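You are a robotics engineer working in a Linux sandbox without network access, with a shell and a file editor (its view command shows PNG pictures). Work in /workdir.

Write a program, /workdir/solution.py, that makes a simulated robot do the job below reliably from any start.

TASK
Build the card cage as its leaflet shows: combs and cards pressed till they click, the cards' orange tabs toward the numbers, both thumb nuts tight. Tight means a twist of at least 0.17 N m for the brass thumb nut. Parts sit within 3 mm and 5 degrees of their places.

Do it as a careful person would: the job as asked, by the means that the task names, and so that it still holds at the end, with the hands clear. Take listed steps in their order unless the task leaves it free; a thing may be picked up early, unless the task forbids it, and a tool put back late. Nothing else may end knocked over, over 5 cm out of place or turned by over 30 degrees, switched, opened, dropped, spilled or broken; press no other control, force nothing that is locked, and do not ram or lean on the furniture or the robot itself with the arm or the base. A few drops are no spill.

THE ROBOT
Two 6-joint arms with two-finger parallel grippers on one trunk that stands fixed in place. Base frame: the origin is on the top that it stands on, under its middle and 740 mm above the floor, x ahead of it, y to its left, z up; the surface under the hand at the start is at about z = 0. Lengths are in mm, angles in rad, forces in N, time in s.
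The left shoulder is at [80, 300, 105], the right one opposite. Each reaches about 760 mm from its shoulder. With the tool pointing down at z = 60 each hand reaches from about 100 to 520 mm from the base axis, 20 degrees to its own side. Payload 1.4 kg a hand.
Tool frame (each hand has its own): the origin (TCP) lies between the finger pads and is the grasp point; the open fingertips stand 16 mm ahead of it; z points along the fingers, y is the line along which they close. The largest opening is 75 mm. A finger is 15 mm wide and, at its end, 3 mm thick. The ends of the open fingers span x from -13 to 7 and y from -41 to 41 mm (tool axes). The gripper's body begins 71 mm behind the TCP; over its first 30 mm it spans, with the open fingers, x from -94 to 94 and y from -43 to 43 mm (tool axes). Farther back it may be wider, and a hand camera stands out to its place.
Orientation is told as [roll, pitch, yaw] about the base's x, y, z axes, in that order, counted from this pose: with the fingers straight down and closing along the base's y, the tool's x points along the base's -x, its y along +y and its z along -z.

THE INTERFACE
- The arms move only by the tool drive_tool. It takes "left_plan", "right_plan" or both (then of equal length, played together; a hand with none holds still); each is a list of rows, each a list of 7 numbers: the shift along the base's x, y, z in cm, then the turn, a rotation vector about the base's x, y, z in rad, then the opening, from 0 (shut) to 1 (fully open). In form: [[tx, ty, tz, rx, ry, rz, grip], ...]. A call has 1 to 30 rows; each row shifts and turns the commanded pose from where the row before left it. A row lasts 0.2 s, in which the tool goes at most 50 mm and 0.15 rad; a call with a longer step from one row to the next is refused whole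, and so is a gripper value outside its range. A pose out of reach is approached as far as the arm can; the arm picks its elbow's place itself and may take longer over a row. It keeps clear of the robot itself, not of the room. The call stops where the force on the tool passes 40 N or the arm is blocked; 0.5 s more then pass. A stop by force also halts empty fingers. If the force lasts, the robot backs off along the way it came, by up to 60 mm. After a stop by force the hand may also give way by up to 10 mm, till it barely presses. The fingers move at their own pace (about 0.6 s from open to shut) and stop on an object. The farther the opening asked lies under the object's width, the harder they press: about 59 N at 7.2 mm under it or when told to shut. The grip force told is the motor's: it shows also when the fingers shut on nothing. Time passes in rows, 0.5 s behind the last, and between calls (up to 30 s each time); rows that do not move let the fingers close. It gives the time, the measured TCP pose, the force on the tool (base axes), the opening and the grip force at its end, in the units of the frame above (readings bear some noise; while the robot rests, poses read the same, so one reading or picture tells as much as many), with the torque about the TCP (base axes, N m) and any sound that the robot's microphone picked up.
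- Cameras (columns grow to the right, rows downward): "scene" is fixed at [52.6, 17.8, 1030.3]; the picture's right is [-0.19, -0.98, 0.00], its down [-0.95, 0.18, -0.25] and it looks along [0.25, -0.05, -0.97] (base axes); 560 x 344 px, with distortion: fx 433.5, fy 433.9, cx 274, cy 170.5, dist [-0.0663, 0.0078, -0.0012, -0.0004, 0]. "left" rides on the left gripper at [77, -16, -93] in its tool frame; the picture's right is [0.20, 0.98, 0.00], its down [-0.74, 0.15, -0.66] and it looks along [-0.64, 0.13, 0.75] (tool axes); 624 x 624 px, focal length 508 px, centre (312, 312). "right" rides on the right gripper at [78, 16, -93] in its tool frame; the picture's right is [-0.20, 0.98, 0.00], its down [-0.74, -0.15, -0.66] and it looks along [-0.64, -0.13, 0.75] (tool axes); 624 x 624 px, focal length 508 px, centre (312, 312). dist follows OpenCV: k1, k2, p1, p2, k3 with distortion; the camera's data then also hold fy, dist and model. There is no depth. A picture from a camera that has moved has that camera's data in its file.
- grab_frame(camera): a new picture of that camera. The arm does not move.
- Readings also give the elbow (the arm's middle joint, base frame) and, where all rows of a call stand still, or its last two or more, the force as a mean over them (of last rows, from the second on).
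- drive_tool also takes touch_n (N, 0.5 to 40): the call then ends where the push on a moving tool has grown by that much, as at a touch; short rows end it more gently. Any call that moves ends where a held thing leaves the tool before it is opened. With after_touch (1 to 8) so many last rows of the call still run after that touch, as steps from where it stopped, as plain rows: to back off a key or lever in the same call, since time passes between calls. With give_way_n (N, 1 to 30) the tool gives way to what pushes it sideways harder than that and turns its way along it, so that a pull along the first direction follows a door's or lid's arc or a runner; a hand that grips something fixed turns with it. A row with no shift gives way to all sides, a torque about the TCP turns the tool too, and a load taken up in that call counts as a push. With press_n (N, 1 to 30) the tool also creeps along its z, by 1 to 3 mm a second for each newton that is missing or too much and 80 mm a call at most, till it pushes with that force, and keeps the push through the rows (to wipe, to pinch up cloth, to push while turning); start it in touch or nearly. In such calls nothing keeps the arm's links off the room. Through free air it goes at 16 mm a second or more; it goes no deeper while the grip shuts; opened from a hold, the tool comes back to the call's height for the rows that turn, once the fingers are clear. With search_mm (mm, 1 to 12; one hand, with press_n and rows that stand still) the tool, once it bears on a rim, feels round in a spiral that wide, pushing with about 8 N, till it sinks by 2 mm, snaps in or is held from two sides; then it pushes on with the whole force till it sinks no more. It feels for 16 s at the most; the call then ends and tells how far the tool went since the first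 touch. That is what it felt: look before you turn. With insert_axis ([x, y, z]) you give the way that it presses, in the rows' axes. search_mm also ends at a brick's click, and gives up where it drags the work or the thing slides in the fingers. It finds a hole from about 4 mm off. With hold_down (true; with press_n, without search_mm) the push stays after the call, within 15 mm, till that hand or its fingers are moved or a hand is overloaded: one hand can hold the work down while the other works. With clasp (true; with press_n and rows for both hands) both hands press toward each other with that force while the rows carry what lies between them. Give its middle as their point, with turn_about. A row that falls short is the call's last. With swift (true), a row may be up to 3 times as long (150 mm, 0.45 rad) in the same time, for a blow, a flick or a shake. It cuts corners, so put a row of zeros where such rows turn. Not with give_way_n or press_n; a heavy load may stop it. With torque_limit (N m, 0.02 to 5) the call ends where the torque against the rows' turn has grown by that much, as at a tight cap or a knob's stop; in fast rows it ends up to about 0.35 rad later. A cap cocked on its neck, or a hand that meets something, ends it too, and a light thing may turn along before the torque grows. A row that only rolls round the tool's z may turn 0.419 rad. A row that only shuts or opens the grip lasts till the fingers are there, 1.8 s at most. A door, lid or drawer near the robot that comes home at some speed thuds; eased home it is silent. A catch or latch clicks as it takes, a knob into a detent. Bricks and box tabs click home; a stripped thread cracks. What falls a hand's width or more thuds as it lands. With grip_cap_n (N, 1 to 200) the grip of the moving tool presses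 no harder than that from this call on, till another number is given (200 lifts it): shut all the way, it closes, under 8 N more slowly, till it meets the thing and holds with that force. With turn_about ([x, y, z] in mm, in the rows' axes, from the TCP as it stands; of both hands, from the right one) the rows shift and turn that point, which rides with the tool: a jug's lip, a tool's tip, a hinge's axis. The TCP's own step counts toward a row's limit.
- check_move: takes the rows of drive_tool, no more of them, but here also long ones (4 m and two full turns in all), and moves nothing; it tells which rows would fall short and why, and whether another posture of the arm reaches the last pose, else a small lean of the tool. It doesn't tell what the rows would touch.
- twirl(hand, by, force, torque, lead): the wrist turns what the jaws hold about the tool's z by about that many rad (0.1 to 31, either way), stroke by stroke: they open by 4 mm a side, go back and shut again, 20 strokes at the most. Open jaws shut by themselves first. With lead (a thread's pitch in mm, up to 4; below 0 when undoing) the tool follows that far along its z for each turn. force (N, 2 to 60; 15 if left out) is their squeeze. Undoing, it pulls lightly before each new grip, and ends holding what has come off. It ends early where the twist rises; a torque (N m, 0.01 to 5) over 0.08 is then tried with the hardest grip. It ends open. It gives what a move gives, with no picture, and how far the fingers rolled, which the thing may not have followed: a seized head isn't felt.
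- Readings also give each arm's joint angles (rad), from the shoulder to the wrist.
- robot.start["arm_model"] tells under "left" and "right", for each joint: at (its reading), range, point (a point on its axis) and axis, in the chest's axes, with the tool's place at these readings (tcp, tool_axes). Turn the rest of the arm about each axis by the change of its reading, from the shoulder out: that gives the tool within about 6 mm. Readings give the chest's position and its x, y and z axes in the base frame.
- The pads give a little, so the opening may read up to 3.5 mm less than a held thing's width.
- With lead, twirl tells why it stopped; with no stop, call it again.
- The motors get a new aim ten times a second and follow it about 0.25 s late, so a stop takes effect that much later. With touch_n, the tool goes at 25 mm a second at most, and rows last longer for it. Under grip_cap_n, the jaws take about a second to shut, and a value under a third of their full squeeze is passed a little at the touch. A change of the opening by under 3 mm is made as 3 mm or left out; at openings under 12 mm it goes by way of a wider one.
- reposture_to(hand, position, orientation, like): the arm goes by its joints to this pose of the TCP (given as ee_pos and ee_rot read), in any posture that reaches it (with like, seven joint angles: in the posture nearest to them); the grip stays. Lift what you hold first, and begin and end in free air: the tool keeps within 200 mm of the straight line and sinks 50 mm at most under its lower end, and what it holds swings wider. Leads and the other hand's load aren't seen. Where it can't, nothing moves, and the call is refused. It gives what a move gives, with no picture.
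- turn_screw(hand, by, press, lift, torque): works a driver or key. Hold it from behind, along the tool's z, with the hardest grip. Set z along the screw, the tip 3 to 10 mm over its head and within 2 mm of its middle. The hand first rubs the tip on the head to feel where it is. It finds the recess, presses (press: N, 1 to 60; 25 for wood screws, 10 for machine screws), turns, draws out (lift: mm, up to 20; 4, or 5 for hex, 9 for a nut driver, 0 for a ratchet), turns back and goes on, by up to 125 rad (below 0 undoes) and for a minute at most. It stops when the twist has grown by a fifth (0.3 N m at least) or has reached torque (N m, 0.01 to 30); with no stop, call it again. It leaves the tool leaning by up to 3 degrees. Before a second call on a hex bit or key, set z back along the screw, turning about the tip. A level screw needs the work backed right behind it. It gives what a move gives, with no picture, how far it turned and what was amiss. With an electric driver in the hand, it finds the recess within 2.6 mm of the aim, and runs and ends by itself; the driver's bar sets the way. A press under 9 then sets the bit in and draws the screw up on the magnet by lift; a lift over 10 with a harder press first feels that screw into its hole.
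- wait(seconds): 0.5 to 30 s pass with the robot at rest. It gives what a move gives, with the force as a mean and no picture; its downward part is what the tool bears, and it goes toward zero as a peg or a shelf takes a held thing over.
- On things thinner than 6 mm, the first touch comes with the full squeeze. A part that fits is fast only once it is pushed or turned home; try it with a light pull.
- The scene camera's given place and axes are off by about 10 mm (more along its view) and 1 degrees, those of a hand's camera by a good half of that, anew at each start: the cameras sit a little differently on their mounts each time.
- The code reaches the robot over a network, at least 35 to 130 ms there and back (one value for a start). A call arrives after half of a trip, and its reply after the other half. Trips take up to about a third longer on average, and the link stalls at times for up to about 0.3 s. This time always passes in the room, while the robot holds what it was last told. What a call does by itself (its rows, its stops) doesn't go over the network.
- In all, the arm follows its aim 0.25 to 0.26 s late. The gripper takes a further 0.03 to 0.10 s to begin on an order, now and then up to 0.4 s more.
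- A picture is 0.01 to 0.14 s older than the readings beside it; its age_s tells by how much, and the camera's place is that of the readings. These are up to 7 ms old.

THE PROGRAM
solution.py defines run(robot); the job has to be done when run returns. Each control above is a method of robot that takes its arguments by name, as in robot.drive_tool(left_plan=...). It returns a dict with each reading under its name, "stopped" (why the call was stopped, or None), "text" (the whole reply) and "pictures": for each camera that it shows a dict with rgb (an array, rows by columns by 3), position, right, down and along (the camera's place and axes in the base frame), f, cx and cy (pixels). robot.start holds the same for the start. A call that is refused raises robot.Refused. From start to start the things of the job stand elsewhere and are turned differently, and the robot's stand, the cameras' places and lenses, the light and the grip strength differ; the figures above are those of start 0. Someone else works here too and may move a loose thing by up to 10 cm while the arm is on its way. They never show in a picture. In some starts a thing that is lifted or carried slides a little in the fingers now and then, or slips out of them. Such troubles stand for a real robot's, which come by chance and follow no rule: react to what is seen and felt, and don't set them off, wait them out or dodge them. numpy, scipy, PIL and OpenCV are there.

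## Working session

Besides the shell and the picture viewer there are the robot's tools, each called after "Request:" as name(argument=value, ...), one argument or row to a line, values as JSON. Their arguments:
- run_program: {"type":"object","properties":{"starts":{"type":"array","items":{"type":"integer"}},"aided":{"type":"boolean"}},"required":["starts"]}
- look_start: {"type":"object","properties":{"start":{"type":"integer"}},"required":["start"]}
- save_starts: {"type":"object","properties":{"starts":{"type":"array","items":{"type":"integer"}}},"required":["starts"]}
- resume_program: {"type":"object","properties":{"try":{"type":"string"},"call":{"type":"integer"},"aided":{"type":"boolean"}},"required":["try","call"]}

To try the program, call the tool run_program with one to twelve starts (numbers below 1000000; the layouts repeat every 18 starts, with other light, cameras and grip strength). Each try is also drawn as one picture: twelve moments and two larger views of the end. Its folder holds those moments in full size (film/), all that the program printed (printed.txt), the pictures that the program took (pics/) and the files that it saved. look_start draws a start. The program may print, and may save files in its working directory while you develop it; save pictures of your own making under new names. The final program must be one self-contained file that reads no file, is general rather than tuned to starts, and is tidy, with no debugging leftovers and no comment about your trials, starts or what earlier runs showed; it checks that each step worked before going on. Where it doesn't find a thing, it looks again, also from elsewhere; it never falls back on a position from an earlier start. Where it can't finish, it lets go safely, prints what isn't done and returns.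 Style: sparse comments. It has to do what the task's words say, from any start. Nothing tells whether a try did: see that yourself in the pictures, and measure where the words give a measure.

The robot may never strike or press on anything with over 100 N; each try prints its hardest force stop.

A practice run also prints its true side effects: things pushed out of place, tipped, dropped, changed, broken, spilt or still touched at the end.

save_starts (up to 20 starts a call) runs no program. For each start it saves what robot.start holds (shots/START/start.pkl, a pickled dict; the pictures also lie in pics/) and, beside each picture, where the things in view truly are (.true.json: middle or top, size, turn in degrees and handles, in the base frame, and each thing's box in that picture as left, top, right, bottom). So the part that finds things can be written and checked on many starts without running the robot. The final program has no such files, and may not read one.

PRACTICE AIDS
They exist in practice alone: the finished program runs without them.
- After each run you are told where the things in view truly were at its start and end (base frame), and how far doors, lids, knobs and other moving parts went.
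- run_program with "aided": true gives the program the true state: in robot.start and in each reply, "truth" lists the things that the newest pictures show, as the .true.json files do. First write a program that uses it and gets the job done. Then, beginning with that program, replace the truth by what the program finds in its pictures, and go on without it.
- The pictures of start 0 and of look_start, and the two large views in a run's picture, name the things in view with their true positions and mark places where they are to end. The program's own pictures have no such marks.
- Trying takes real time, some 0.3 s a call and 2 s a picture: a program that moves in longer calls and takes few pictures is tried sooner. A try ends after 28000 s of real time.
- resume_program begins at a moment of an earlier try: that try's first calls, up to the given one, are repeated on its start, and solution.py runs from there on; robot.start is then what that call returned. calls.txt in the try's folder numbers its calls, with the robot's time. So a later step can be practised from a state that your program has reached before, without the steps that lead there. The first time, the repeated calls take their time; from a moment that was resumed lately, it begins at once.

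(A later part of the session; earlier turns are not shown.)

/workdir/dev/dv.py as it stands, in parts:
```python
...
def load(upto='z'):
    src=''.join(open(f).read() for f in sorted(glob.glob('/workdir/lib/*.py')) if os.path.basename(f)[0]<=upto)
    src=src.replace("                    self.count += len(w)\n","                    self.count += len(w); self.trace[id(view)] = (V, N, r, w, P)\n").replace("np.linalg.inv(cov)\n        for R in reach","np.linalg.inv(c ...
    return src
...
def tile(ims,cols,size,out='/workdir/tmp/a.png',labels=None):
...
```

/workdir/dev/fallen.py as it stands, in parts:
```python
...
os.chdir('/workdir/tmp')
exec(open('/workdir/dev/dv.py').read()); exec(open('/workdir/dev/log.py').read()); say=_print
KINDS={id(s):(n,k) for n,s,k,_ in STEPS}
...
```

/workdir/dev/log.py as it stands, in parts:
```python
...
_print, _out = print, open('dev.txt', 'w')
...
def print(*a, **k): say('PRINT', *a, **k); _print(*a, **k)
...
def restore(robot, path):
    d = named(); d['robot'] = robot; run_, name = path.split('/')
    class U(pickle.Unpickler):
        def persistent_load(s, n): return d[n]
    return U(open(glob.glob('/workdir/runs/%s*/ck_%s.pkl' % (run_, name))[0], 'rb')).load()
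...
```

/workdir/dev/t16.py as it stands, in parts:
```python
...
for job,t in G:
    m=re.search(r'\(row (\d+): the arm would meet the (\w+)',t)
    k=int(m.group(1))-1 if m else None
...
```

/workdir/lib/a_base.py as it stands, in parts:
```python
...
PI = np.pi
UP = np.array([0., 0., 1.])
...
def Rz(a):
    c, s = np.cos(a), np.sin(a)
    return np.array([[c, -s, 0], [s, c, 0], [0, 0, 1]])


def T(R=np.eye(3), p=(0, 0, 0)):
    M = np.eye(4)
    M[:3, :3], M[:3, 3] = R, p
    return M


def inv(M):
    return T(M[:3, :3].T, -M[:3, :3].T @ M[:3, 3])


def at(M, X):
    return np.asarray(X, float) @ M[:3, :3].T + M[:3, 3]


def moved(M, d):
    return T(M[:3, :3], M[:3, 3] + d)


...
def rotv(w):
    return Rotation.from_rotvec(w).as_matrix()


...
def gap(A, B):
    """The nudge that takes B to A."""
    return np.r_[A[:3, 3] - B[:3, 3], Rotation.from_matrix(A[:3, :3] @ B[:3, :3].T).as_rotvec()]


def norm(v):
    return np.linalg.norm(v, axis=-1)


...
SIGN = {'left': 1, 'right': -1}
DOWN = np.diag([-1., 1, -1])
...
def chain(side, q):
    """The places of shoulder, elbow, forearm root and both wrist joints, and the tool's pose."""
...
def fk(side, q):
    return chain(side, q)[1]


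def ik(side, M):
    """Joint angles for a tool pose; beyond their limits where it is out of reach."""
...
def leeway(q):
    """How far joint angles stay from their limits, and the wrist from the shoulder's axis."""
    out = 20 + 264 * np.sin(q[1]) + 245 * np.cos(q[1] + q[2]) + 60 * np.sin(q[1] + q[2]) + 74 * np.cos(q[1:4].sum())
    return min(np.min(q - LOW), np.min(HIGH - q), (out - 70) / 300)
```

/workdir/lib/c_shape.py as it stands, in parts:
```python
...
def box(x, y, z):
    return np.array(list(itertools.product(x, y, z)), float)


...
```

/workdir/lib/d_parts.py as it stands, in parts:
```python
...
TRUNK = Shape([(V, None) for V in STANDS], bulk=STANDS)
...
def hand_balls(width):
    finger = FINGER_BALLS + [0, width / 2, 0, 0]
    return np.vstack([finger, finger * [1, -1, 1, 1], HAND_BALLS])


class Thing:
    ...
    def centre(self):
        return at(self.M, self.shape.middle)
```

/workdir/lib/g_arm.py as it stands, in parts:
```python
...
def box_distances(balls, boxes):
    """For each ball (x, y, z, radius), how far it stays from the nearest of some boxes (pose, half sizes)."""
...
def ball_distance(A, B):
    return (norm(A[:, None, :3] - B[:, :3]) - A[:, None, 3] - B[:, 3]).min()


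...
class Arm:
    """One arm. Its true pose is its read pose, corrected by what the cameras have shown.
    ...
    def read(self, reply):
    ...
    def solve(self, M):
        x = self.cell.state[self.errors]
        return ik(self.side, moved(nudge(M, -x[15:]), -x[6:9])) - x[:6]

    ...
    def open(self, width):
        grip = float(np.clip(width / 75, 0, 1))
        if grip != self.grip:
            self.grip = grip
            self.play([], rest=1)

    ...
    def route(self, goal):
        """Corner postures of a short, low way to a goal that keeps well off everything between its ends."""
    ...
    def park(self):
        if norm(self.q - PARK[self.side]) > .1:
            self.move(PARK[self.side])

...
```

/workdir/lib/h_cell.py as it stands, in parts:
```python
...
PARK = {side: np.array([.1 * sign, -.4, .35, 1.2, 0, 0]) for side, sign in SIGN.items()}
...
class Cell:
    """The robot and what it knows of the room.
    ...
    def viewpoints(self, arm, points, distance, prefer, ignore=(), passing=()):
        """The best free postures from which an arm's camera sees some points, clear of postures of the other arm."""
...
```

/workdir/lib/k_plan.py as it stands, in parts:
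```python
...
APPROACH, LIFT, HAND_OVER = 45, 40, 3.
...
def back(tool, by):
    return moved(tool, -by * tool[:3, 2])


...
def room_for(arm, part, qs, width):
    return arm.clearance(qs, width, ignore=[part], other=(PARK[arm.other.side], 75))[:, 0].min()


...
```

```bash
cd /workdir; cat dev/dv.py; cat > dev/m1.py <<'EOF'
exec(open('/workdir/dev/fallen.py').read())
c,parts=restore(None,'043_start60/11')
L=pickle.load(open('/workdir/runs/043_start60/log.pkl','rb'))
for a in c.arms: _print(a.side, c.state[a.errors].round(3), a.q.round(2))
for i in (252,253,254,295,296):
    e=L[i]; _print(i,e['side'],e['q'].round(2), e['width'], fk('left',e['q'])[:3,3].round(), chain('left',e['q'])[0].round().tolist())
for a in c.arms: a.q=PARK[a.side].copy(); a.width=75
nut=[p for p in parts if p.name=='nut' and p.centre[0]<200][0]
c.things.remove(nut)
moves=[]
Arm.move=lambda self,q:(self.route(q),moves.append(q))[0]
Cell.observe=lambda self,arm: None
pts=box((130,170,210),(-230,-190,-150),[5])
for a in c.arms:
    vp=c.viewpoints(a,pts,280,lambda C,q:0); _print(a.side,len(vp))
    for q in vp:
        try: _print(len(a.route(q)))
        except NoWay: _print('noway')
EOF
python3 dev/m1.py
```

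```text
import pickle,sys,time,glob,os,json
def load(upto='z'):
    src=''.join(open(f).read() for f in sorted(glob.glob('/workdir/lib/*.py')) if os.path.basename(f)[0]<=upto)
    src=src.replace("                    self.count += len(w)\n","                    self.count += len(w); self.trace[id(view)] = (V, N, r, w, P)\n").replace("np.linalg.inv(cov)\n        for R in reach","np.linalg.inv(cov); self.trace = {}\n        for R in reach")
    return src
def bind(shape):
    out=[]
    for P,t in zip(shape.P,shape.tangent):
        found=None
        for k,(V,_) in enumerate(shape.solids):
            d=V-P; al=d@t; on=np.nonzero(np.linalg.norm(d-al[:,None]*t,axis=1)<1e-4)[0]
            lo=[j for j in on if al[j]<0]; hi=[j for j in on if al[j]>0]
            if lo and hi: found=(k,lo[0],hi[0],-al[lo[0]]/(al[hi[0]]-al[lo[0]])); break
        out.append(found)
    return out
def refine(make,g,free,items,rounds=3,reach=(6,3),step=3.):
    "make(g)->(solids,marks); items: list of [M,M0,cov,views,others]"
    g=np.array(g,float)
    for it in range(rounds):
        sh=Shape(*make(g),step=step); bd=bind(sh); key={tuple(p):k for k,p in enumerate(sh.P)}
        def pts(g):
            S,K=make(g); return np.array([K[n][:3] if n<len(K) else S[b[0]][0][b[1]]*(1-b[3])+S[b[0]][0][b[2]]*b[3] for n,b in enumerate(bd)])
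        dP=[(pts(g+np.eye(len(g))[j]*.01)-sh.P)/.01 for j in free]
        H=np.eye(len(free))*1e-1; b=np.zeros(len(free)); allr=[]; sh_=[]
        for item in items:
            f=Fit(sh,item[1],item[2],item[3],item[4],reach=reach,start=item[0]); item[0]=M=f.M; item[5:]=[f]; sh_.append(f.share)
            Js=[];rs=[]
            for view in item[3]:
                if id(view) not in f.trace: continue
                V,N,r,w,P=f.trace[id(view)]; idx=[key[tuple(p)] for p in P]; X=at(M,P)
                G=np.stack([((view.project(X+.1*e)-view.project(X))*N).sum(1)*10 for e in np.eye(3)],1)
                J=np.hstack([G,np.cross(X-M[:3,3],G),np.stack([(d[idx]@M[:3,:3].T*G).sum(1) for d in dP],1)])
                Js.append(J*np.sqrt(w)[:,None]); rs.append(r*np.sqrt(w)); allr+=list(r[w>.5])
            if not Js: continue
            J=np.vstack(Js); r=np.concatenate(rs); A=J.T@J; c=J.T@r
            W=np.linalg.inv(item[2])*2.4; K=np.linalg.inv(A[:6,:6]+W); c[:6]-=W@gap(M,item[1])
            H+=A[6:,6:]-A[6:,:6]@K@A[:6,6:]; b+=c[6:]-A[6:,:6]@K@c[:6]
        g[free]+=np.linalg.solve(H,b); print(it,g,len(allr),np.std(allr).round(3),np.mean(sh_).round(2))
    print('sd',np.sqrt(np.diag(np.linalg.inv(H)))*.5)
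    return g
def draw(view,fits,flip=True,scale=2):
    im=np.clip(view.rgb[:,:,::-1]*120,0,255).astype(np.uint8); im=cv2.resize(im,None,fx=scale,fy=scale)
    for f in fits:
        if id(view) in f.trace:
            V,N,r,w,P=f.trace[id(view)]
            for v,k in zip(V,w): cv2.circle(im,tuple(np.rint((v+.5)*scale-.5).astype(int)),scale//2+1,(0,255,255) if k>.5 else (255,0,255),-1)
    return np.ascontiguousarray(im[::-1,::-1]) if flip else im
def tile(ims,cols,size,out='/workdir/tmp/a.png',labels=None):
    R=[]
    for k,im in enumerate(ims):
        h,w=im.shape[:2]; f=size/max(h,w)
        im=cv2.resize(im,(round(w*f),round(h*f)),interpolation=cv2.INTER_AREA if f<1 else cv2.INTER_CUBIC)
        im=cv2.copyMakeBorder(im,0,size-im.shape[0],0,size-im.shape[1],0)
        if labels is not None: cv2.putText(im,str(labels[k]),(4,20),0,0.6,(0,255,255),2)
        R.append(im)
    while len(R)%cols: R.append(np.zeros_like(R[0]))
    cv2.imwrite(out,np.vstack([np.hstack(R[k:k+cols]) for k in range(0,len(R),cols)]))
exec(load(os.environ.get('UPTO','z')))
np.set_printoptions(precision=2,suppress=True,linewidth=200)
left [ 0.02  0.01  0.01  0.07 -0.02  0.03 11.99 -0.83 -3.06 -0.91 -0.15 -1.85 -0.   -0.   -0.   -1.87 -0.75 -0.27  0.   -0.   -0.01] [-0.99 -0.13  0.    0.99  0.16 -0.7 ]
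right [ 0.01  0.01 -0.01 -0.02  0.01 -0.03 -3.03 -0.   -1.51 -0.59  0.27 -1.78  0.   -0.   -0.    0.28  0.22 -0.63 -0.    0.    0.  ] [ 0.5   0.51 -0.45  1.37  0.26 -1.03]
252 left [-1.44  0.52 -0.16  0.62  0.08 -0.12] 49.0 [ 133. -194.   79.] [[63.0, 280.0, 105.0], [80.0, 150.0, 334.0], [88.0, 92.0, 376.0], [113.0, -98.0, 303.0], [118.0, -139.0, 241.0]]
253 left [-1.44  0.56 -0.21  0.63  0.06 -0.12] 49.0 [ 130. -204.   79.] [[63.0, 280.0, 105.0], [80.0, 142.0, 329.0], [88.0, 84.0, 372.0], [112.0, -107.0, 302.0], [117.0, -148.0, 241.0]]
254 left [-1.44  0.54 -0.19  0.61  0.06 -0.12] 49.0 [ 128. -203.   79.] [[63.0, 280.0, 105.0], [80.0, 145.0, 331.0], [87.0, 87.0, 373.0], [111.0, -104.0, 302.0], [116.0, -145.0, 241.0]]
295 left [-1.47  0.74 -0.56  1.09 -0.01  1.13] 49.0 [ 148. -197.   82.] [[62.0, 280.0, 105.0], [79.0, 103.0, 300.0], [84.0, 54.0, 352.0], [104.0, -147.0, 317.0], [106.0, -169.0, 246.0]]
296 left [-1.47  0.74 -0.55  1.08 -0.01  1.13] 49.0 [ 148. -197.   79.] [[62.0, 280.0, 105.0], [79.0, 103.0, 300.0], [84.0, 53.0, 352.0], [104.0, -147.0, 314.0], [106.0, -169.0, 243.0]]
left 3
2
2
2
right 0
```

```bash
cd /workdir; cat mk; cat > dev/x20.py <<'EOF'


import pickle, re, time
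def pairs(cell, qs, widths):
    L, R = cell.arms
    out = {}
    B = {a.side: a.balls(q, w) for a, q, w in zip(cell.arms, qs, widths)}
    boxes = TRUNK.bulk
    for s, o in (('left', 'right'), ('right', 'left')):
        up, fore, hand = B[s]; k = 0 if s == 'left' else 1
        for n, balls in (('upper', up[2:]), ('fore', fore), ('hand', hand)):
            for m, bx in (('mast', boxes[5:]), ('foot', boxes[4:5]), ('ownstand', [boxes[k]]), ('otherstand', [boxes[1 - k]])):
                if (n, m) != ('upper', 'ownstand'): out[s, n, m] = box_distances(balls, bx).min()
        out[s, 'hand', 'ownupper'] = ball_distance(hand, up)
    for n, a in zip(('upper', 'fore', 'hand'), B['left']):
        for m, b in zip(('upper', 'fore', 'hand'), B['right']): out['both', n, m] = ball_distance(a, b)
    return out
def run(robot):
    cell = Cell(robot); rng = np.random.default_rng(int(time.time()) % 1000 + int(robot.start['left_ee_pos'][0] * 10))
    for arm in cell.arms: arm.park()
    def sample(side):
        for _ in range(1000):
            p = rng.uniform((40, -480, 10), (460, 480, 230)); p[2] = 10 + (p[2] - 10) * rng.random()
            q = ik(side, T(rotv(rng.normal(0, .45, 3) * (1, 1, 0)) @ Rz(rng.uniform(-PI, PI)) @ DOWN, p))
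            if leeway(q) > .06: return q
    recs, t0 = [], time.time()
    for trial in range(60000):
        if time.time() - t0 > 700: break
        mode = trial % 3
        hit = np.array([sample('left') if mode != 1 else cell.arms[0].q, sample('right') if mode != 0 else cell.arms[1].q])
        widths = rng.choice([2., 30, 50, 75], 2); mask = np.array([mode != 1, mode != 0])[:, None]
        d = pairs(cell, hit, widths); key = min(d, key=d.get)
        if not -25 < d[key] < -8 or mode == 2 and key[0] != 'both': continue
        if sum(r['key'][1:] == key[1:] for r in recs) > 10 + len(recs) / 7: continue
        home = np.array([a.q for a in cell.arms])
        for k in range(12):
            free = hit + ((home - hit) * rng.uniform(0, .25) + rng.normal(0, .1, (2, 6))) * mask
            if min(map(leeway, free)) > .05 and min(pairs(cell, free, widths).values()) > 42: break
        else: continue
        path = np.concatenate([np.linspace(home, free, 9)[1:], np.linspace(free, hit, 23)[1:]])
        if min(min(pairs(cell, q, widths).values()) for q in path[:8]) < 30: continue
        plans = {}
        for k, arm in enumerate(cell.arms):
            poses = [arm.reading] + [fk(arm.side, q[k]) for q in path]
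            if mask[k]: plans[arm.side + '_plan'] = np.array([[*(e[:3] / 10), *e[3:], widths[k] / 75] for e in map(gap, poses[1:], poses)], float).tolist()
            else: widths[k] = arm.width
        try: text = robot.check_move(**plans)['text']
        except robot.Refused as e: text = 'REFUSED ' + str(e)
        recs.append(dict(key=key, path=path, widths=widths, text=text, mode=mode))
    pickle.dump(recs, open('recs.pkl', 'wb')); print(len(recs), trial)
EOF
LIMIT=900 ./mk dev/x20.py
```

```text
#!/bin/bash
# ./mk [dev files]; LIMIT=seconds for the watchdog of dev builds
cd /workdir
if [ $# -gt 0 ]; then (cat lib/*.py "$@"; sed "s/LIMIT/${LIMIT:-2700}/" dev/dog.py) > solution.py; else cat lib/*.py > solution.py; fi
python3 -m py_compile solution.py
```

Request:
run_program(
  starts=[0,1],
  aided=true,
)

```text
start 0: the program ran to its end; ended at 205 s after 1534 calls; force stops 0; side effects: none; picture: runs/044_start0/film.png
truly, at the start (base frame, mm): spacer pillar middle [303.0, -270.0, 38.0], turned -90.0 degrees; spacer pillar middle [303.0, -325.0, 38.0], turned -90.0 degrees; locking bar middle [217.0, -104.0, 13.0], turned -90.0 degrees; guide comb middle [302.0, -95.0, 18.0], turned -85.0 degrees; guide comb middle [262.0, -112.0, 18.0], turned -90.0 degrees; power card middle [418.0, -391.0, 37.0], turned -90.0 degrees; processor card middle [418.0, 79.0, 37.0], turned -90.0 degrees; memory card middle [418.0, 169.0, 37.0], turned -90.0 degrees; memory card middle [418.0, -301.0, 37.0], turned -90.0 degrees; video card middle [288.0, 89.0, 37.0], turned -90.0 degrees; sound card middle [418.0, 124.0, 37.0], turned -90.0 degrees; port card middle [418.0, -346.0, 37.0], turned -90.0 degrees; brass thumb nut middle [240.0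, -363.0, 7.0], turned 34.0 degrees; brass thumb nut middle [137.0, -63.0, 7.0], turned 86.0 degrees; scrap tray middle [398.0, 315.0, 11.0], turned -90.0 degrees; cooling fan middle [374.0, 530.0, 62.0], turned -90.0 degrees
truly, at the end (base frame, mm): spacer pillar middle [303.0, -270.0, 38.0], turned -90.0 degrees; spacer pillar middle [303.0, -325.0, 38.0], turned -90.0 degrees; locking bar middle [217.0, -104.0, 13.0], turned -90.0 degrees; guide comb middle [302.0, -95.0, 18.0], turned -85.0 degrees; guide comb middle [262.0, -112.0, 18.0], turned -90.0 degrees; power card middle [418.0, -391.0, 37.0], turned -90.0 degrees; processor card middle [418.0, 79.0, 37.0], turned -90.0 degrees; memory card middle [418.0, 169.0, 37.0], turned -90.0 degrees; memory card middle [418.0, -301.0, 37.0], turned -90.0 degrees; video card middle [288.0, 89.0, 37.0], turned -90.0 degrees; sound card middle [418.0, 124.0, 37.0], turned -90.0 degrees; port card middle [418.0, -346.0, 37.0], turned -90.0 degrees; brass thumb nut middle [240.0, -363.0, 7.0], turned 34.0 degrees; brass thumb nut middle [137.0, -63.0, 7.0], turned 86.0 degrees; scrap tray middle [398.0, 315.0, 11.0], turned -90.0 degrees; cooling fan middle [374.0, 530.0, 62.0], turned -90.0 degrees
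1532 59999

start 1: the program ran to its end; ended at 271 s after 1541 calls; force stops 0; side effects: none; picture: runs/044_start1/film.png
truly, at the start (base frame, mm): spacer pillar middle [303.0, -220.0, 38.0], turned -90.0 degrees; spacer pillar middle [303.0, -275.0, 38.0], turned -90.0 degrees; locking bar middle [188.0, -48.0, 8.0], turned -90.0 degrees; guide comb middle [322.0, -83.0, 6.0], turned 81.0 degrees; guide comb middle [241.0, -15.0, 18.0], turned -92.0 degrees; power card middle [418.0, -341.0, 37.0], turned -90.0 degrees; memory card middle [418.0, 219.0, 37.0], turned -90.0 degrees; memory card middle [418.0, -251.0, 37.0], turned -90.0 degrees; sound card middle [418.0, 174.0, 37.0], turned -90.0 degrees; port card middle [418.0, -296.0, 37.0], turned -90.0 degrees; brass thumb nut middle [294.0, -333.0, 7.0], turned 126.0 degrees; brass thumb nut middle [204.0, -340.0, 7.0], turned 138.0 degrees; scrap tray middle [398.0, 365.0, 11.0], turned -90.0 degrees; steel thumb nut middle [374.0, 524.0, 76.0], turned -90.0 degrees; leaflet middle [619.0, -167.0, 133.0], turned -91.0 degrees; cooling fan middle [374.0, 580.0, 62.0], turned -90.0 degrees
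truly, at the end (base frame, mm): spacer pillar middle [303.0, -220.0, 38.0], turned -90.0 degrees; spacer pillar middle [303.0, -275.0, 38.0], turned -90.0 degrees; locking bar middle [188.0, -48.0, 8.0], turned -90.0 degrees; guide comb middle [322.0, -83.0, 6.0], turned 81.0 degrees; guide comb middle [241.0, -15.0, 18.0], turned -92.0 degrees; power card middle [418.0, -341.0, 37.0], turned -90.0 degrees; memory card middle [418.0, 219.0, 37.0], turned -90.0 degrees; memory card middle [418.0, -251.0, 37.0], turned -90.0 degrees; video card middle [288.0, 139.0, 37.0], turned -90.0 degrees; sound card middle [418.0, 174.0, 37.0], turned -90.0 degrees; port card middle [418.0, -296.0, 37.0], turned -90.0 degrees; brass thumb nut middle [294.0, -333.0, 7.0], turned 126.0 degrees; brass thumb nut middle [204.0, -340.0, 7.0], turned 138.0 degrees; scrap tray middle [398.0, 365.0, 11.0], turned -90.0 degrees; steel thumb nut middle [374.0, 524.0, 76.0], turned -90.0 degrees; cooling fan middle [374.0, 580.0, 62.0], turned -90.0 degrees
1539 59999
```

```bash
cd /workdir; python3 - <<'EOF'
import pickle,collections,re
R=sum((pickle.load(open(f'runs/044_start{s}/recs.pkl','rb')) for s in (0,1)),[])
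print(len(R))
for r in R[:6]: print(r['key'], r['mode'], r['text'][:500].replace('\n',' | ')); print()
c=collections.Counter(re.sub(r'[\d.]+','#',m) for r in R for m in re.findall(r'row \d+: [^;)]*',r['text']))
print(c.most_common(12))
EOF
```

```text
3071
('left', 'hand', 'mast') 0 every row is in reach

('both', 'hand', 'hand') 2 right hand would fall short: row 28, 29, 30 (row 28: the arm would meet the other arm; short by 5.0 mm and 0.017 rad; another posture of the arm reaches the last pose)

('right', 'fore', 'mast') 1 every row is in reach

('left', 'hand', 'mast') 0 left hand would fall short: row 25, 26, 27, 28, 29, 30 (row 25: the arm would meet the robot's body; short by 7.0 mm and 0.052 rad; no clear posture reaches the last pose from here; it does with the tool turned by [-0.314, 0.332, -0.262] rad about the base axes)

('right', 'hand', 'ownupper') 1 right hand would fall short: row 28, 29, 30 (row 28: the arm would meet the robot's body; short by 6.0 mm and 0.035 rad; no clear posture reaches the last pose from here; it does with the tool turned by [-0.07, 0.244, 0.017] rad about the base axes)

('left', 'fore', 'mast') 0 every row is in reach

[("row #: the arm would meet the robot's body", 1096), ('row #: the arm would meet the other arm', 773)]
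```

```bash
cd /workdir; cat > dev/m2.py <<'EOF'
exec(open('/workdir/dev/dv.py').read())
import re
src=open('/workdir/dev/x20.py').read(); exec(src[:src.index('def run')])
class Rb: start=pickle.load(open('/workdir/shots/0/start.pkl','rb'))
cell=Cell(Rb)
R=sum((pickle.load(open(f'/workdir/runs/044_start{s}/recs.pkl','rb')) for s in (0,1)),[])
S=collections.defaultdict(list); out=[]
for r in R:
    m=re.findall(r'row (\d+): the arm would meet the (\w+)',r['text'])
    if not m:
        d=pairs(cell,r['path'][-1],r['widths']); k=min(d,key=d.get); S[k[1:],'none'].append(d[k]); out.append((r,None,None,d)); continue
    row,what=min((int(a),b) for a,b in m)
    d=pairs(cell,r['path'][row-1],r['widths']); k=min(d,key=d.get); S[k[1:],what+('*' if row<10 else '')].append(d[k]); out.append((r,row,what,d))
for k in sorted(S): print(k,len(S[k]),np.percentile(S[k],[0,10,50,90,97,100]).round())
pickle.dump(out,open('/workdir/tmp/m2.pkl','wb'))
EOF
python3 dev/m2.py
```

```text
(('fore', 'foot'), 'none') 3 [-12. -12. -12.  -9.  -8.  -8.]
(('fore', 'foot'), 'robot') 9 [-25. -17. -14.  -2.   2.   4.]
(('fore', 'fore'), 'none') 96 [-25. -23. -16.  -9.  -9.  -8.]
(('fore', 'fore'), 'other') 100 [-24. -15.  -6.   7.  23.  30.]
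(('fore', 'fore'), 'robot') 6 [-17. -14.  -1.  12.  13.  14.]
(('fore', 'hand'), 'none') 57 [-24. -22. -16.  -9.  -9.  -9.]
(('fore', 'hand'), 'other') 148 [-28. -14.  -1.   7.  11.  25.]
(('fore', 'hand'), 'other*') 1 [44. 44. 44. 44. 44. 44.]
(('fore', 'hand'), 'robot') 15 [-20.  -9.   6.  20.  22.  22.]
(('fore', 'mast'), 'none') 257 [-25. -23. -16. -10.  -9.  -8.]
(('fore', 'mast'), 'other') 25 [-25. -17. -10.   9.  17.  22.]
(('fore', 'mast'), 'robot') 165 [-46. -21.  -5.  18.  28.  35.]
(('fore', 'upper'), 'none') 9 [-23. -23. -16.  -9.  -8.  -8.]
(('fore', 'upper'), 'other') 31 [-20. -15.  -7.   2.   6.   8.]
(('fore', 'upper'), 'robot') 8 [-4. -3.  7. 23. 25. 26.]
(('hand', 'foot'), 'none') 19 [-24. -19. -12.  -9.  -8.  -8.]
(('hand', 'foot'), 'robot') 129 [-24. -11.   4.  20.  29.  39.]
(('hand', 'fore'), 'none') 55 [-25. -22. -16. -10.  -8.  -8.]
(('hand', 'fore'), 'other') 137 [-36. -18.  -4.   8.  23.  36.]
(('hand', 'fore'), 'robot') 16 [-17.  -3.  14.  27.  30.  33.]
(('hand', 'fore'), 'robot*') 1 [41. 41. 41. 41. 41. 41.]
(('hand', 'hand'), 'none') 301 [-29. -23. -16.  -9.  -8.  -6.]
(('hand', 'hand'), 'other') 84 [-34. -26. -14.  -0.  12.  20.]
(('hand', 'hand'), 'robot') 8 [-32. -22. -11.  14.  21.  24.]
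(('hand', 'mast'), 'none') 288 [-25. -23. -15.  -9.  -8.  -8.]
(('hand', 'mast'), 'robot') 177 [-32. -19.  -4.  13.  21.  43.]
(('hand', 'mast'), 'robot*') 2 [44. 45. 45. 46. 46. 46.]
(('hand', 'otherstand'), 'none') 1 [-15. -15. -15. -15. -15. -15.]
(('hand', 'otherstand'), 'other') 27 [-20. -13.   1.  17.  24.  24.]
(('hand', 'otherstand'), 'robot') 54 [-20. -11.   4.  34.  40.  43.]
(('hand', 'ownstand'), 'none') 13 [-20. -20. -14. -10.  -9.  -9.]
(('hand', 'ownstand'), 'robot') 82 [-18. -13.   3.  26.  41.  47.]
(('hand', 'ownstand'), 'robot*') 1 [46. 46. 46. 46. 46. 46.]
(('hand', 'ownupper'), 'none') 129 [-25. -18. -11.  -8.  -8.  -8.]
(('hand', 'ownupper'), 'robot') 361 [-20. -13.   7.  26.  36.  51.]
(('hand', 'ownupper'), 'robot*') 9 [41. 44. 51. 51. 51. 51.]
(('hand', 'upper'), 'none') 9 [-25. -23. -18. -10. -10.  -9.]
(('hand', 'upper'), 'other') 64 [-26. -18.  -2.  12.  23.  29.]
(('hand', 'upper'), 'robot') 17 [-14.  -8.   9.  22.  31.  37.]
(('upper', 'fore'), 'none') 9 [-20. -20. -13. -11. -11. -10.]
(('upper', 'fore'), 'other') 37 [-16. -13.  -8.   4.   8.  16.]
(('upper', 'fore'), 'robot') 12 [-23.  -9.   0.  14.  19.  21.]
(('upper', 'hand'), 'none') 15 [-24. -20. -14. -10. -10. -10.]
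(('upper', 'hand'), 'other') 66 [-26. -18.  -1.  13.  17.  21.]
(('upper', 'hand'), 'robot') 18 [-12.  -3.  10.  24.  29.  34.]
```

```bash
cd /workdir; cat > dev/m3.py <<'EOF'
exec(open('/workdir/dev/dv.py').read())
from scipy.optimize import minimize
O=pickle.load(open('/workdir/tmp/m2.pkl','rb'))
# single arm records about mast/foot/own parts: show where the obstacle sits in the tool frame
def img(points,size=420,scale=1.):
    im=np.full((size,size,3),255,np.uint8)
    for (u,v),c in points: cv2.circle(im,(int(size/2+u*scale),int(size/2-v*scale)),2,c,-1)
    return im
P=[[],[],[],[],[],[]]
for r,row,what,d in O:
    if r['mode']==2 or what=='other': continue
    side='left' if r['mode']==0 else 'right'; k=min(d,key=d.get)
    q=r['path'][(row or 30)-1][r['mode']]; pts,tool=chain(side,q); col=(0,0,255) if row else (0,170,0)
    if k[1:]==('hand','mast'):
        z=np.arange(0,500,2.); ax=np.c_[np.full(len(z),-20),0*z,z]; loc=at(inv(tool),ax); hb=hand_balls(r['widths'][r['mode']])
        j=(norm(loc[:,None]-hb[:,:3])-hb[:,3]).min(1).argmin(); p=loc[j]
        P[0].append(((p[0],p[1]),col)); P[1].append(((p[0],-p[2]-70),col))
    if k[1:]==('fore','mast'):
        z=np.arange(0,600,2.); ax=np.c_[np.full(len(z),-20),0*z,z]; line=np.vstack([np.linspace(pts[i],pts[i+1],20) for i in (1,2,3)])
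        D=norm(ax[:,None]-line); j,i=np.unravel_index(D.argmin(),D.shape)
        P[2].append(((line[i][0]*2,line[i][1]*2*SIGN[side]),col)); P[3].append(((i*6-180,D.min()*2-150),col))
    if k[1:]==('hand','ownupper'):
        line=np.linspace(pts[0]-[0,0,0],pts[1],60); loc=at(inv(tool),line); hb=hand_balls(r['widths'][r['mode']])
        j=(norm(loc[:,None]-hb[:,:3])-hb[:,3]).min(1).argmin(); p=loc[j]
        P[4].append(((p[0],p[1]),col)); P[5].append(((j*6-180,d[k]*3),col))
tile([img(p) for p in P],3,420,labels=['mast in tool xy','mast in tool xz','fore pt xy x2','fore idx vs dist','upper in tool xy','upper idx vs d'])
EOF
python3 dev/m3.py
```

```text
(no output)
```

View /workdir/tmp/a.png

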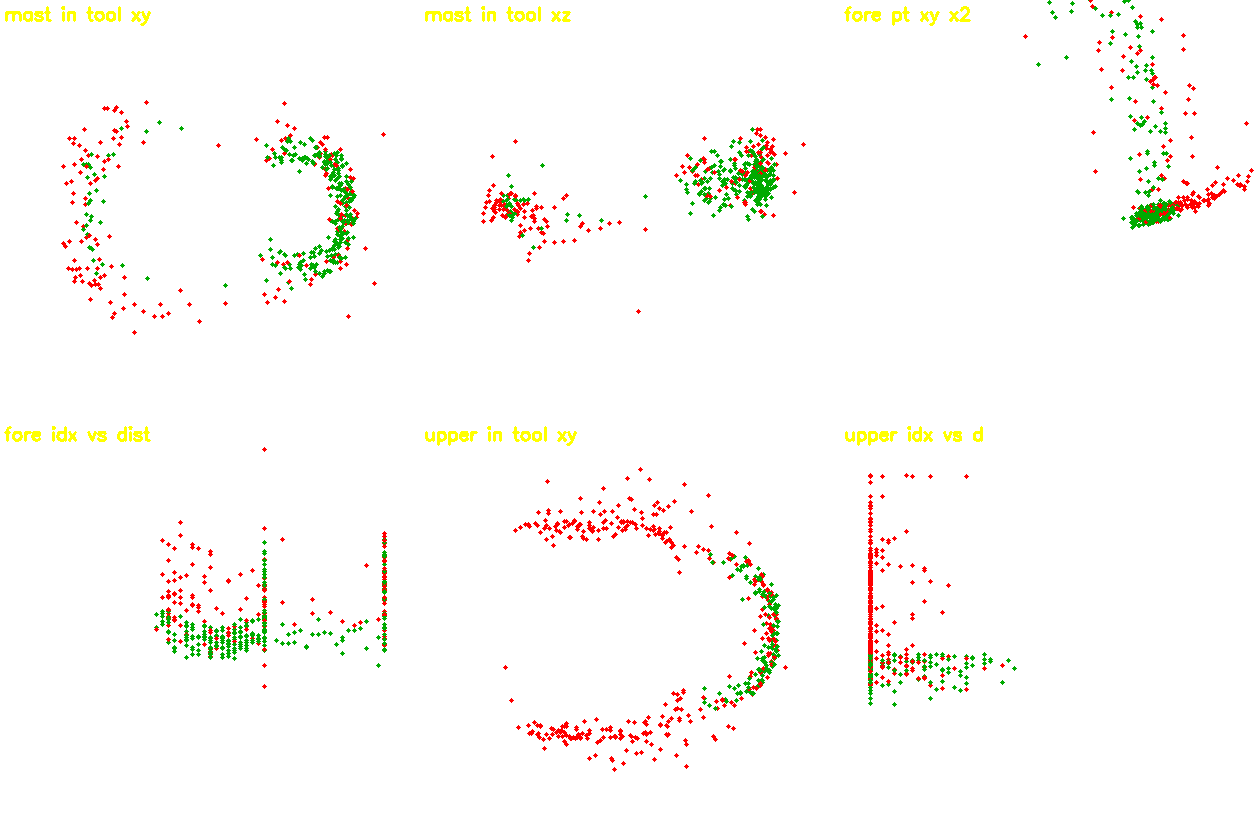

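```bash
cd /workdir; cat > dev/m4.py <<'EOF'
exec(open('/workdir/dev/fallen.py').read())
c,parts=restore(None,'043_start57/11')
for a in c.arms: a.q=PARK[a.side].copy(); a.width=75
nut=[p for p in parts if p.name=='nut' and p.centre[0]<200][0]
_print(nut.centre, c.cage.M[:3,3], gap(c.cage.M,T())[3:], c.state[c.arms[1].errors].round(3))
for t in c.things:
    if norm(t.centre-nut.centre)<200: _print(t.name,t.centre.round())
arm=c.arms[1]; rng=np.random.default_rng(0); out=[]
for k in range(40000):
    R=rotv(rng.normal(0,.6,3)*(1,1,0))@Rz(rng.uniform(-PI,PI))@DOWN
    if R[2,2]>-.3 or abs(R[2,1])>.6: continue
    tool=T(R,nut.centre*(1,1,0)+UP*(4+6.5*abs(R[2,0])+17*abs(R[2,1])))@T(p=[0,0,-16])
    q=arm.solve(tool); lw=leeway(q)
    if lw<-.05: continue
    lw2=min(leeway(arm.solve(back(tool,APPROACH))),leeway(arm.solve(moved(tool,LIFT*UP))))
    room=room_for(arm,nut,[q],33)
    if room>-5: out.append((min(room,lw*100,lw2*100),room,lw,lw2,*R[:,2],*R[:,1],*q))
out=np.array(sorted(out,reverse=True)); _print(len(out)); _print(out[:25])
_print(out[(np.abs(out[:,9])<.1)][:10])
EOF
python3 dev/m4.py
```

```text
[ 144.42 -399.6     6.37] [313.3  -59.91  11.61] [ 0.  0. -0.] [-0.01 -0.    0.01  0.05  0.   -0.05  6.7   1.92 -3.3  -0.63  0.4  -1.16  0.   -0.   -0.   -0.25  0.09 -1.37 -0.    0.    0.  ]
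stand [ 310. -343.   12.]
stand [ 311. -296.   12.]
stand [ 197. -220.    8.]
stand [ 197. -277.   11.]
nut [ 144. -400.    6.]
211
[[ 6.18  6.18  0.34  0.15 -0.38 -0.64 -0.67  0.83  0.07 -0.55 -0.11 -0.14  0.93  1.15 -0.75  1.39]
 [ 6.05  6.05  0.23  0.18 -0.26 -0.61 -0.75  0.95 -0.02 -0.31 -0.18 -0.41  1.03  1.09 -0.71  1.43]
 [ 5.65  5.65  0.36  0.13 -0.43 -0.62 -0.66  0.82  0.04 -0.57 -0.13 -0.09  0.9   1.17 -0.74  1.41]
 [ 4.86  4.86  0.36  0.32 -0.35 -0.48 -0.81 -0.64  0.75 -0.17  0.04 -0.03  0.98  1.   -0.49 -0.46]
 [ 4.81  4.81  0.38  0.3  -0.41 -0.51 -0.75 -0.67  0.73 -0.13  0.07  0.08  0.95  1.02 -0.51 -0.44]
 [ 4.79  4.79  0.25  0.15 -0.27 -0.68 -0.68  0.92  0.04 -0.4  -0.07 -0.31  1.02  1.12 -0.77  1.48]
 [ 4.44  4.44  0.3   0.3  -0.25 -0.5  -0.83 -0.68  0.7  -0.22  0.08 -0.15  1.04  0.97 -0.51 -0.48]
 [ 4.35  4.35  0.31  0.16 -0.34 -0.63 -0.69  0.86  0.08 -0.5  -0.12 -0.21  0.96  1.13 -0.74  1.37]
 [ 3.86  3.86  0.34  0.15 -0.4  -0.6  -0.69  0.85  0.03 -0.52 -0.16 -0.15  0.92  1.15 -0.72  1.4 ]
 [ 3.49  3.49  0.32  0.09 -0.37 -0.75 -0.55  0.8   0.05 -0.6   0.03 -0.02  0.94  1.22 -0.83  1.59]
 [ 2.49  2.49  0.24  0.21 -0.25 -0.58 -0.77  0.95  0.02 -0.32 -0.22 -0.42  1.02  1.06 -0.68  1.33]
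 [ 2.42  2.42  0.28  0.28 -0.24 -0.59 -0.77 -0.83  0.54 -0.15  0.23 -0.09  1.08  0.97 -0.55 -0.54]
 [ 2.41  2.41  0.28  0.16 -0.33 -0.62 -0.71  0.92 -0.04 -0.39 -0.15 -0.27  0.98  1.13 -0.73  1.49]
 [ 2.4   2.4   0.23  0.23 -0.16 -0.6  -0.78 -0.83  0.51 -0.22  0.27 -0.19  1.12  0.96 -0.57 -0.52]
 [ 2.34  2.34  0.46  0.26 -0.52 -0.37 -0.77 -0.48  0.87 -0.1  -0.09  0.17  0.84  1.07 -0.44 -0.38]
 [ 2.19  2.19  0.3   0.3  -0.23 -0.45 -0.86 -0.57  0.78 -0.26  0.   -0.22  1.03  0.97 -0.47 -0.45]
 [ 1.93  1.93  0.26  0.26 -0.22 -0.6  -0.77 -0.84  0.52 -0.17  0.25 -0.11  1.09  0.97 -0.56 -0.53]
 [ 1.88  1.88  0.19  0.17 -0.2  -0.64 -0.74  0.97 -0.03 -0.23 -0.15 -0.5   1.07  1.08 -0.73  1.46]
 [ 1.76  1.76  0.29  0.14 -0.33 -0.65 -0.68  0.91 -0.03 -0.42 -0.1  -0.24  0.98  1.15 -0.76  1.54]
 [ 1.72  1.72  0.22  0.22 -0.18 -0.61 -0.78 -0.94  0.34 -0.05  0.32 -0.17  1.15  0.97 -0.55 -0.71]
 [ 1.63  1.63  0.29  0.18 -0.33 -0.58 -0.75  0.91  0.02 -0.42 -0.21 -0.28  0.97  1.1  -0.69  1.35]
 [ 1.58  1.58  0.21  0.13 -0.21 -0.71 -0.67  0.94  0.02 -0.33 -0.01 -0.38  1.06  1.13 -0.8   1.57]
 [ 1.47  1.47  0.24  0.24 -0.21 -0.58 -0.78 -0.91  0.42 -0.06  0.27 -0.15  1.12  0.97 -0.54 -0.68]
 [ 1.46  1.46  0.35  0.32 -0.34 -0.54 -0.77 -0.68  0.71 -0.2   0.1  -0.    0.99  1.   -0.53 -0.41]
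 [ 1.42  1.42  0.22  0.21 -0.07 -0.41 -0.91 -0.46  0.82 -0.34 -0.06 -0.47  1.09  0.94 -0.44 -0.46]]
[[ 2.34  2.34  0.46  0.26 -0.52 -0.37 -0.77 -0.48  0.87 -0.1  -0.09  0.17  0.84  1.07 -0.44 -0.38]
 [ 1.72  1.72  0.22  0.22 -0.18 -0.61 -0.78 -0.94  0.34 -0.05  0.32 -0.17  1.15  0.97 -0.55 -0.71]
 [ 1.47  1.47  0.24  0.24 -0.21 -0.58 -0.78 -0.91  0.42 -0.06  0.27 -0.15  1.12  0.97 -0.54 -0.68]
 [ 0.57  0.57  0.31  0.31 -0.32 -0.55 -0.77 -0.83  0.56 -0.05  0.17 -0.02  1.04  0.99 -0.51 -0.62]
 [ 0.54  0.54  0.24  0.24 -0.23 -0.59 -0.77 -0.94  0.33  0.03  0.29 -0.12  1.12  0.98 -0.53 -0.78]
 [ 0.3   0.3   0.37  0.31 -0.4  -0.47 -0.79 -0.68  0.72 -0.09  0.04  0.03  0.96  1.01 -0.48 -0.52]
 [-0.13 -0.13  0.22  0.22 -0.18 -0.58 -0.79 -0.93  0.37 -0.06  0.29 -0.19  1.14  0.97 -0.54 -0.72]
 [-0.21 -0.21  0.27  0.27 -0.25 -0.56 -0.79 -0.87  0.49 -0.08  0.21 -0.13  1.09  0.98 -0.52 -0.65]
 [-0.22 -0.22  0.43  0.24 -0.57 -0.27 -0.78 -0.31  0.94 -0.1  -0.2   0.21  0.77  1.1  -0.39 -0.32]
 [-0.74 -0.74  0.19  0.19 -0.14 -0.63 -0.77 -0.97  0.25 -0.02  0.38 -0.19  1.18  0.97 -0.56 -0.75]]
```

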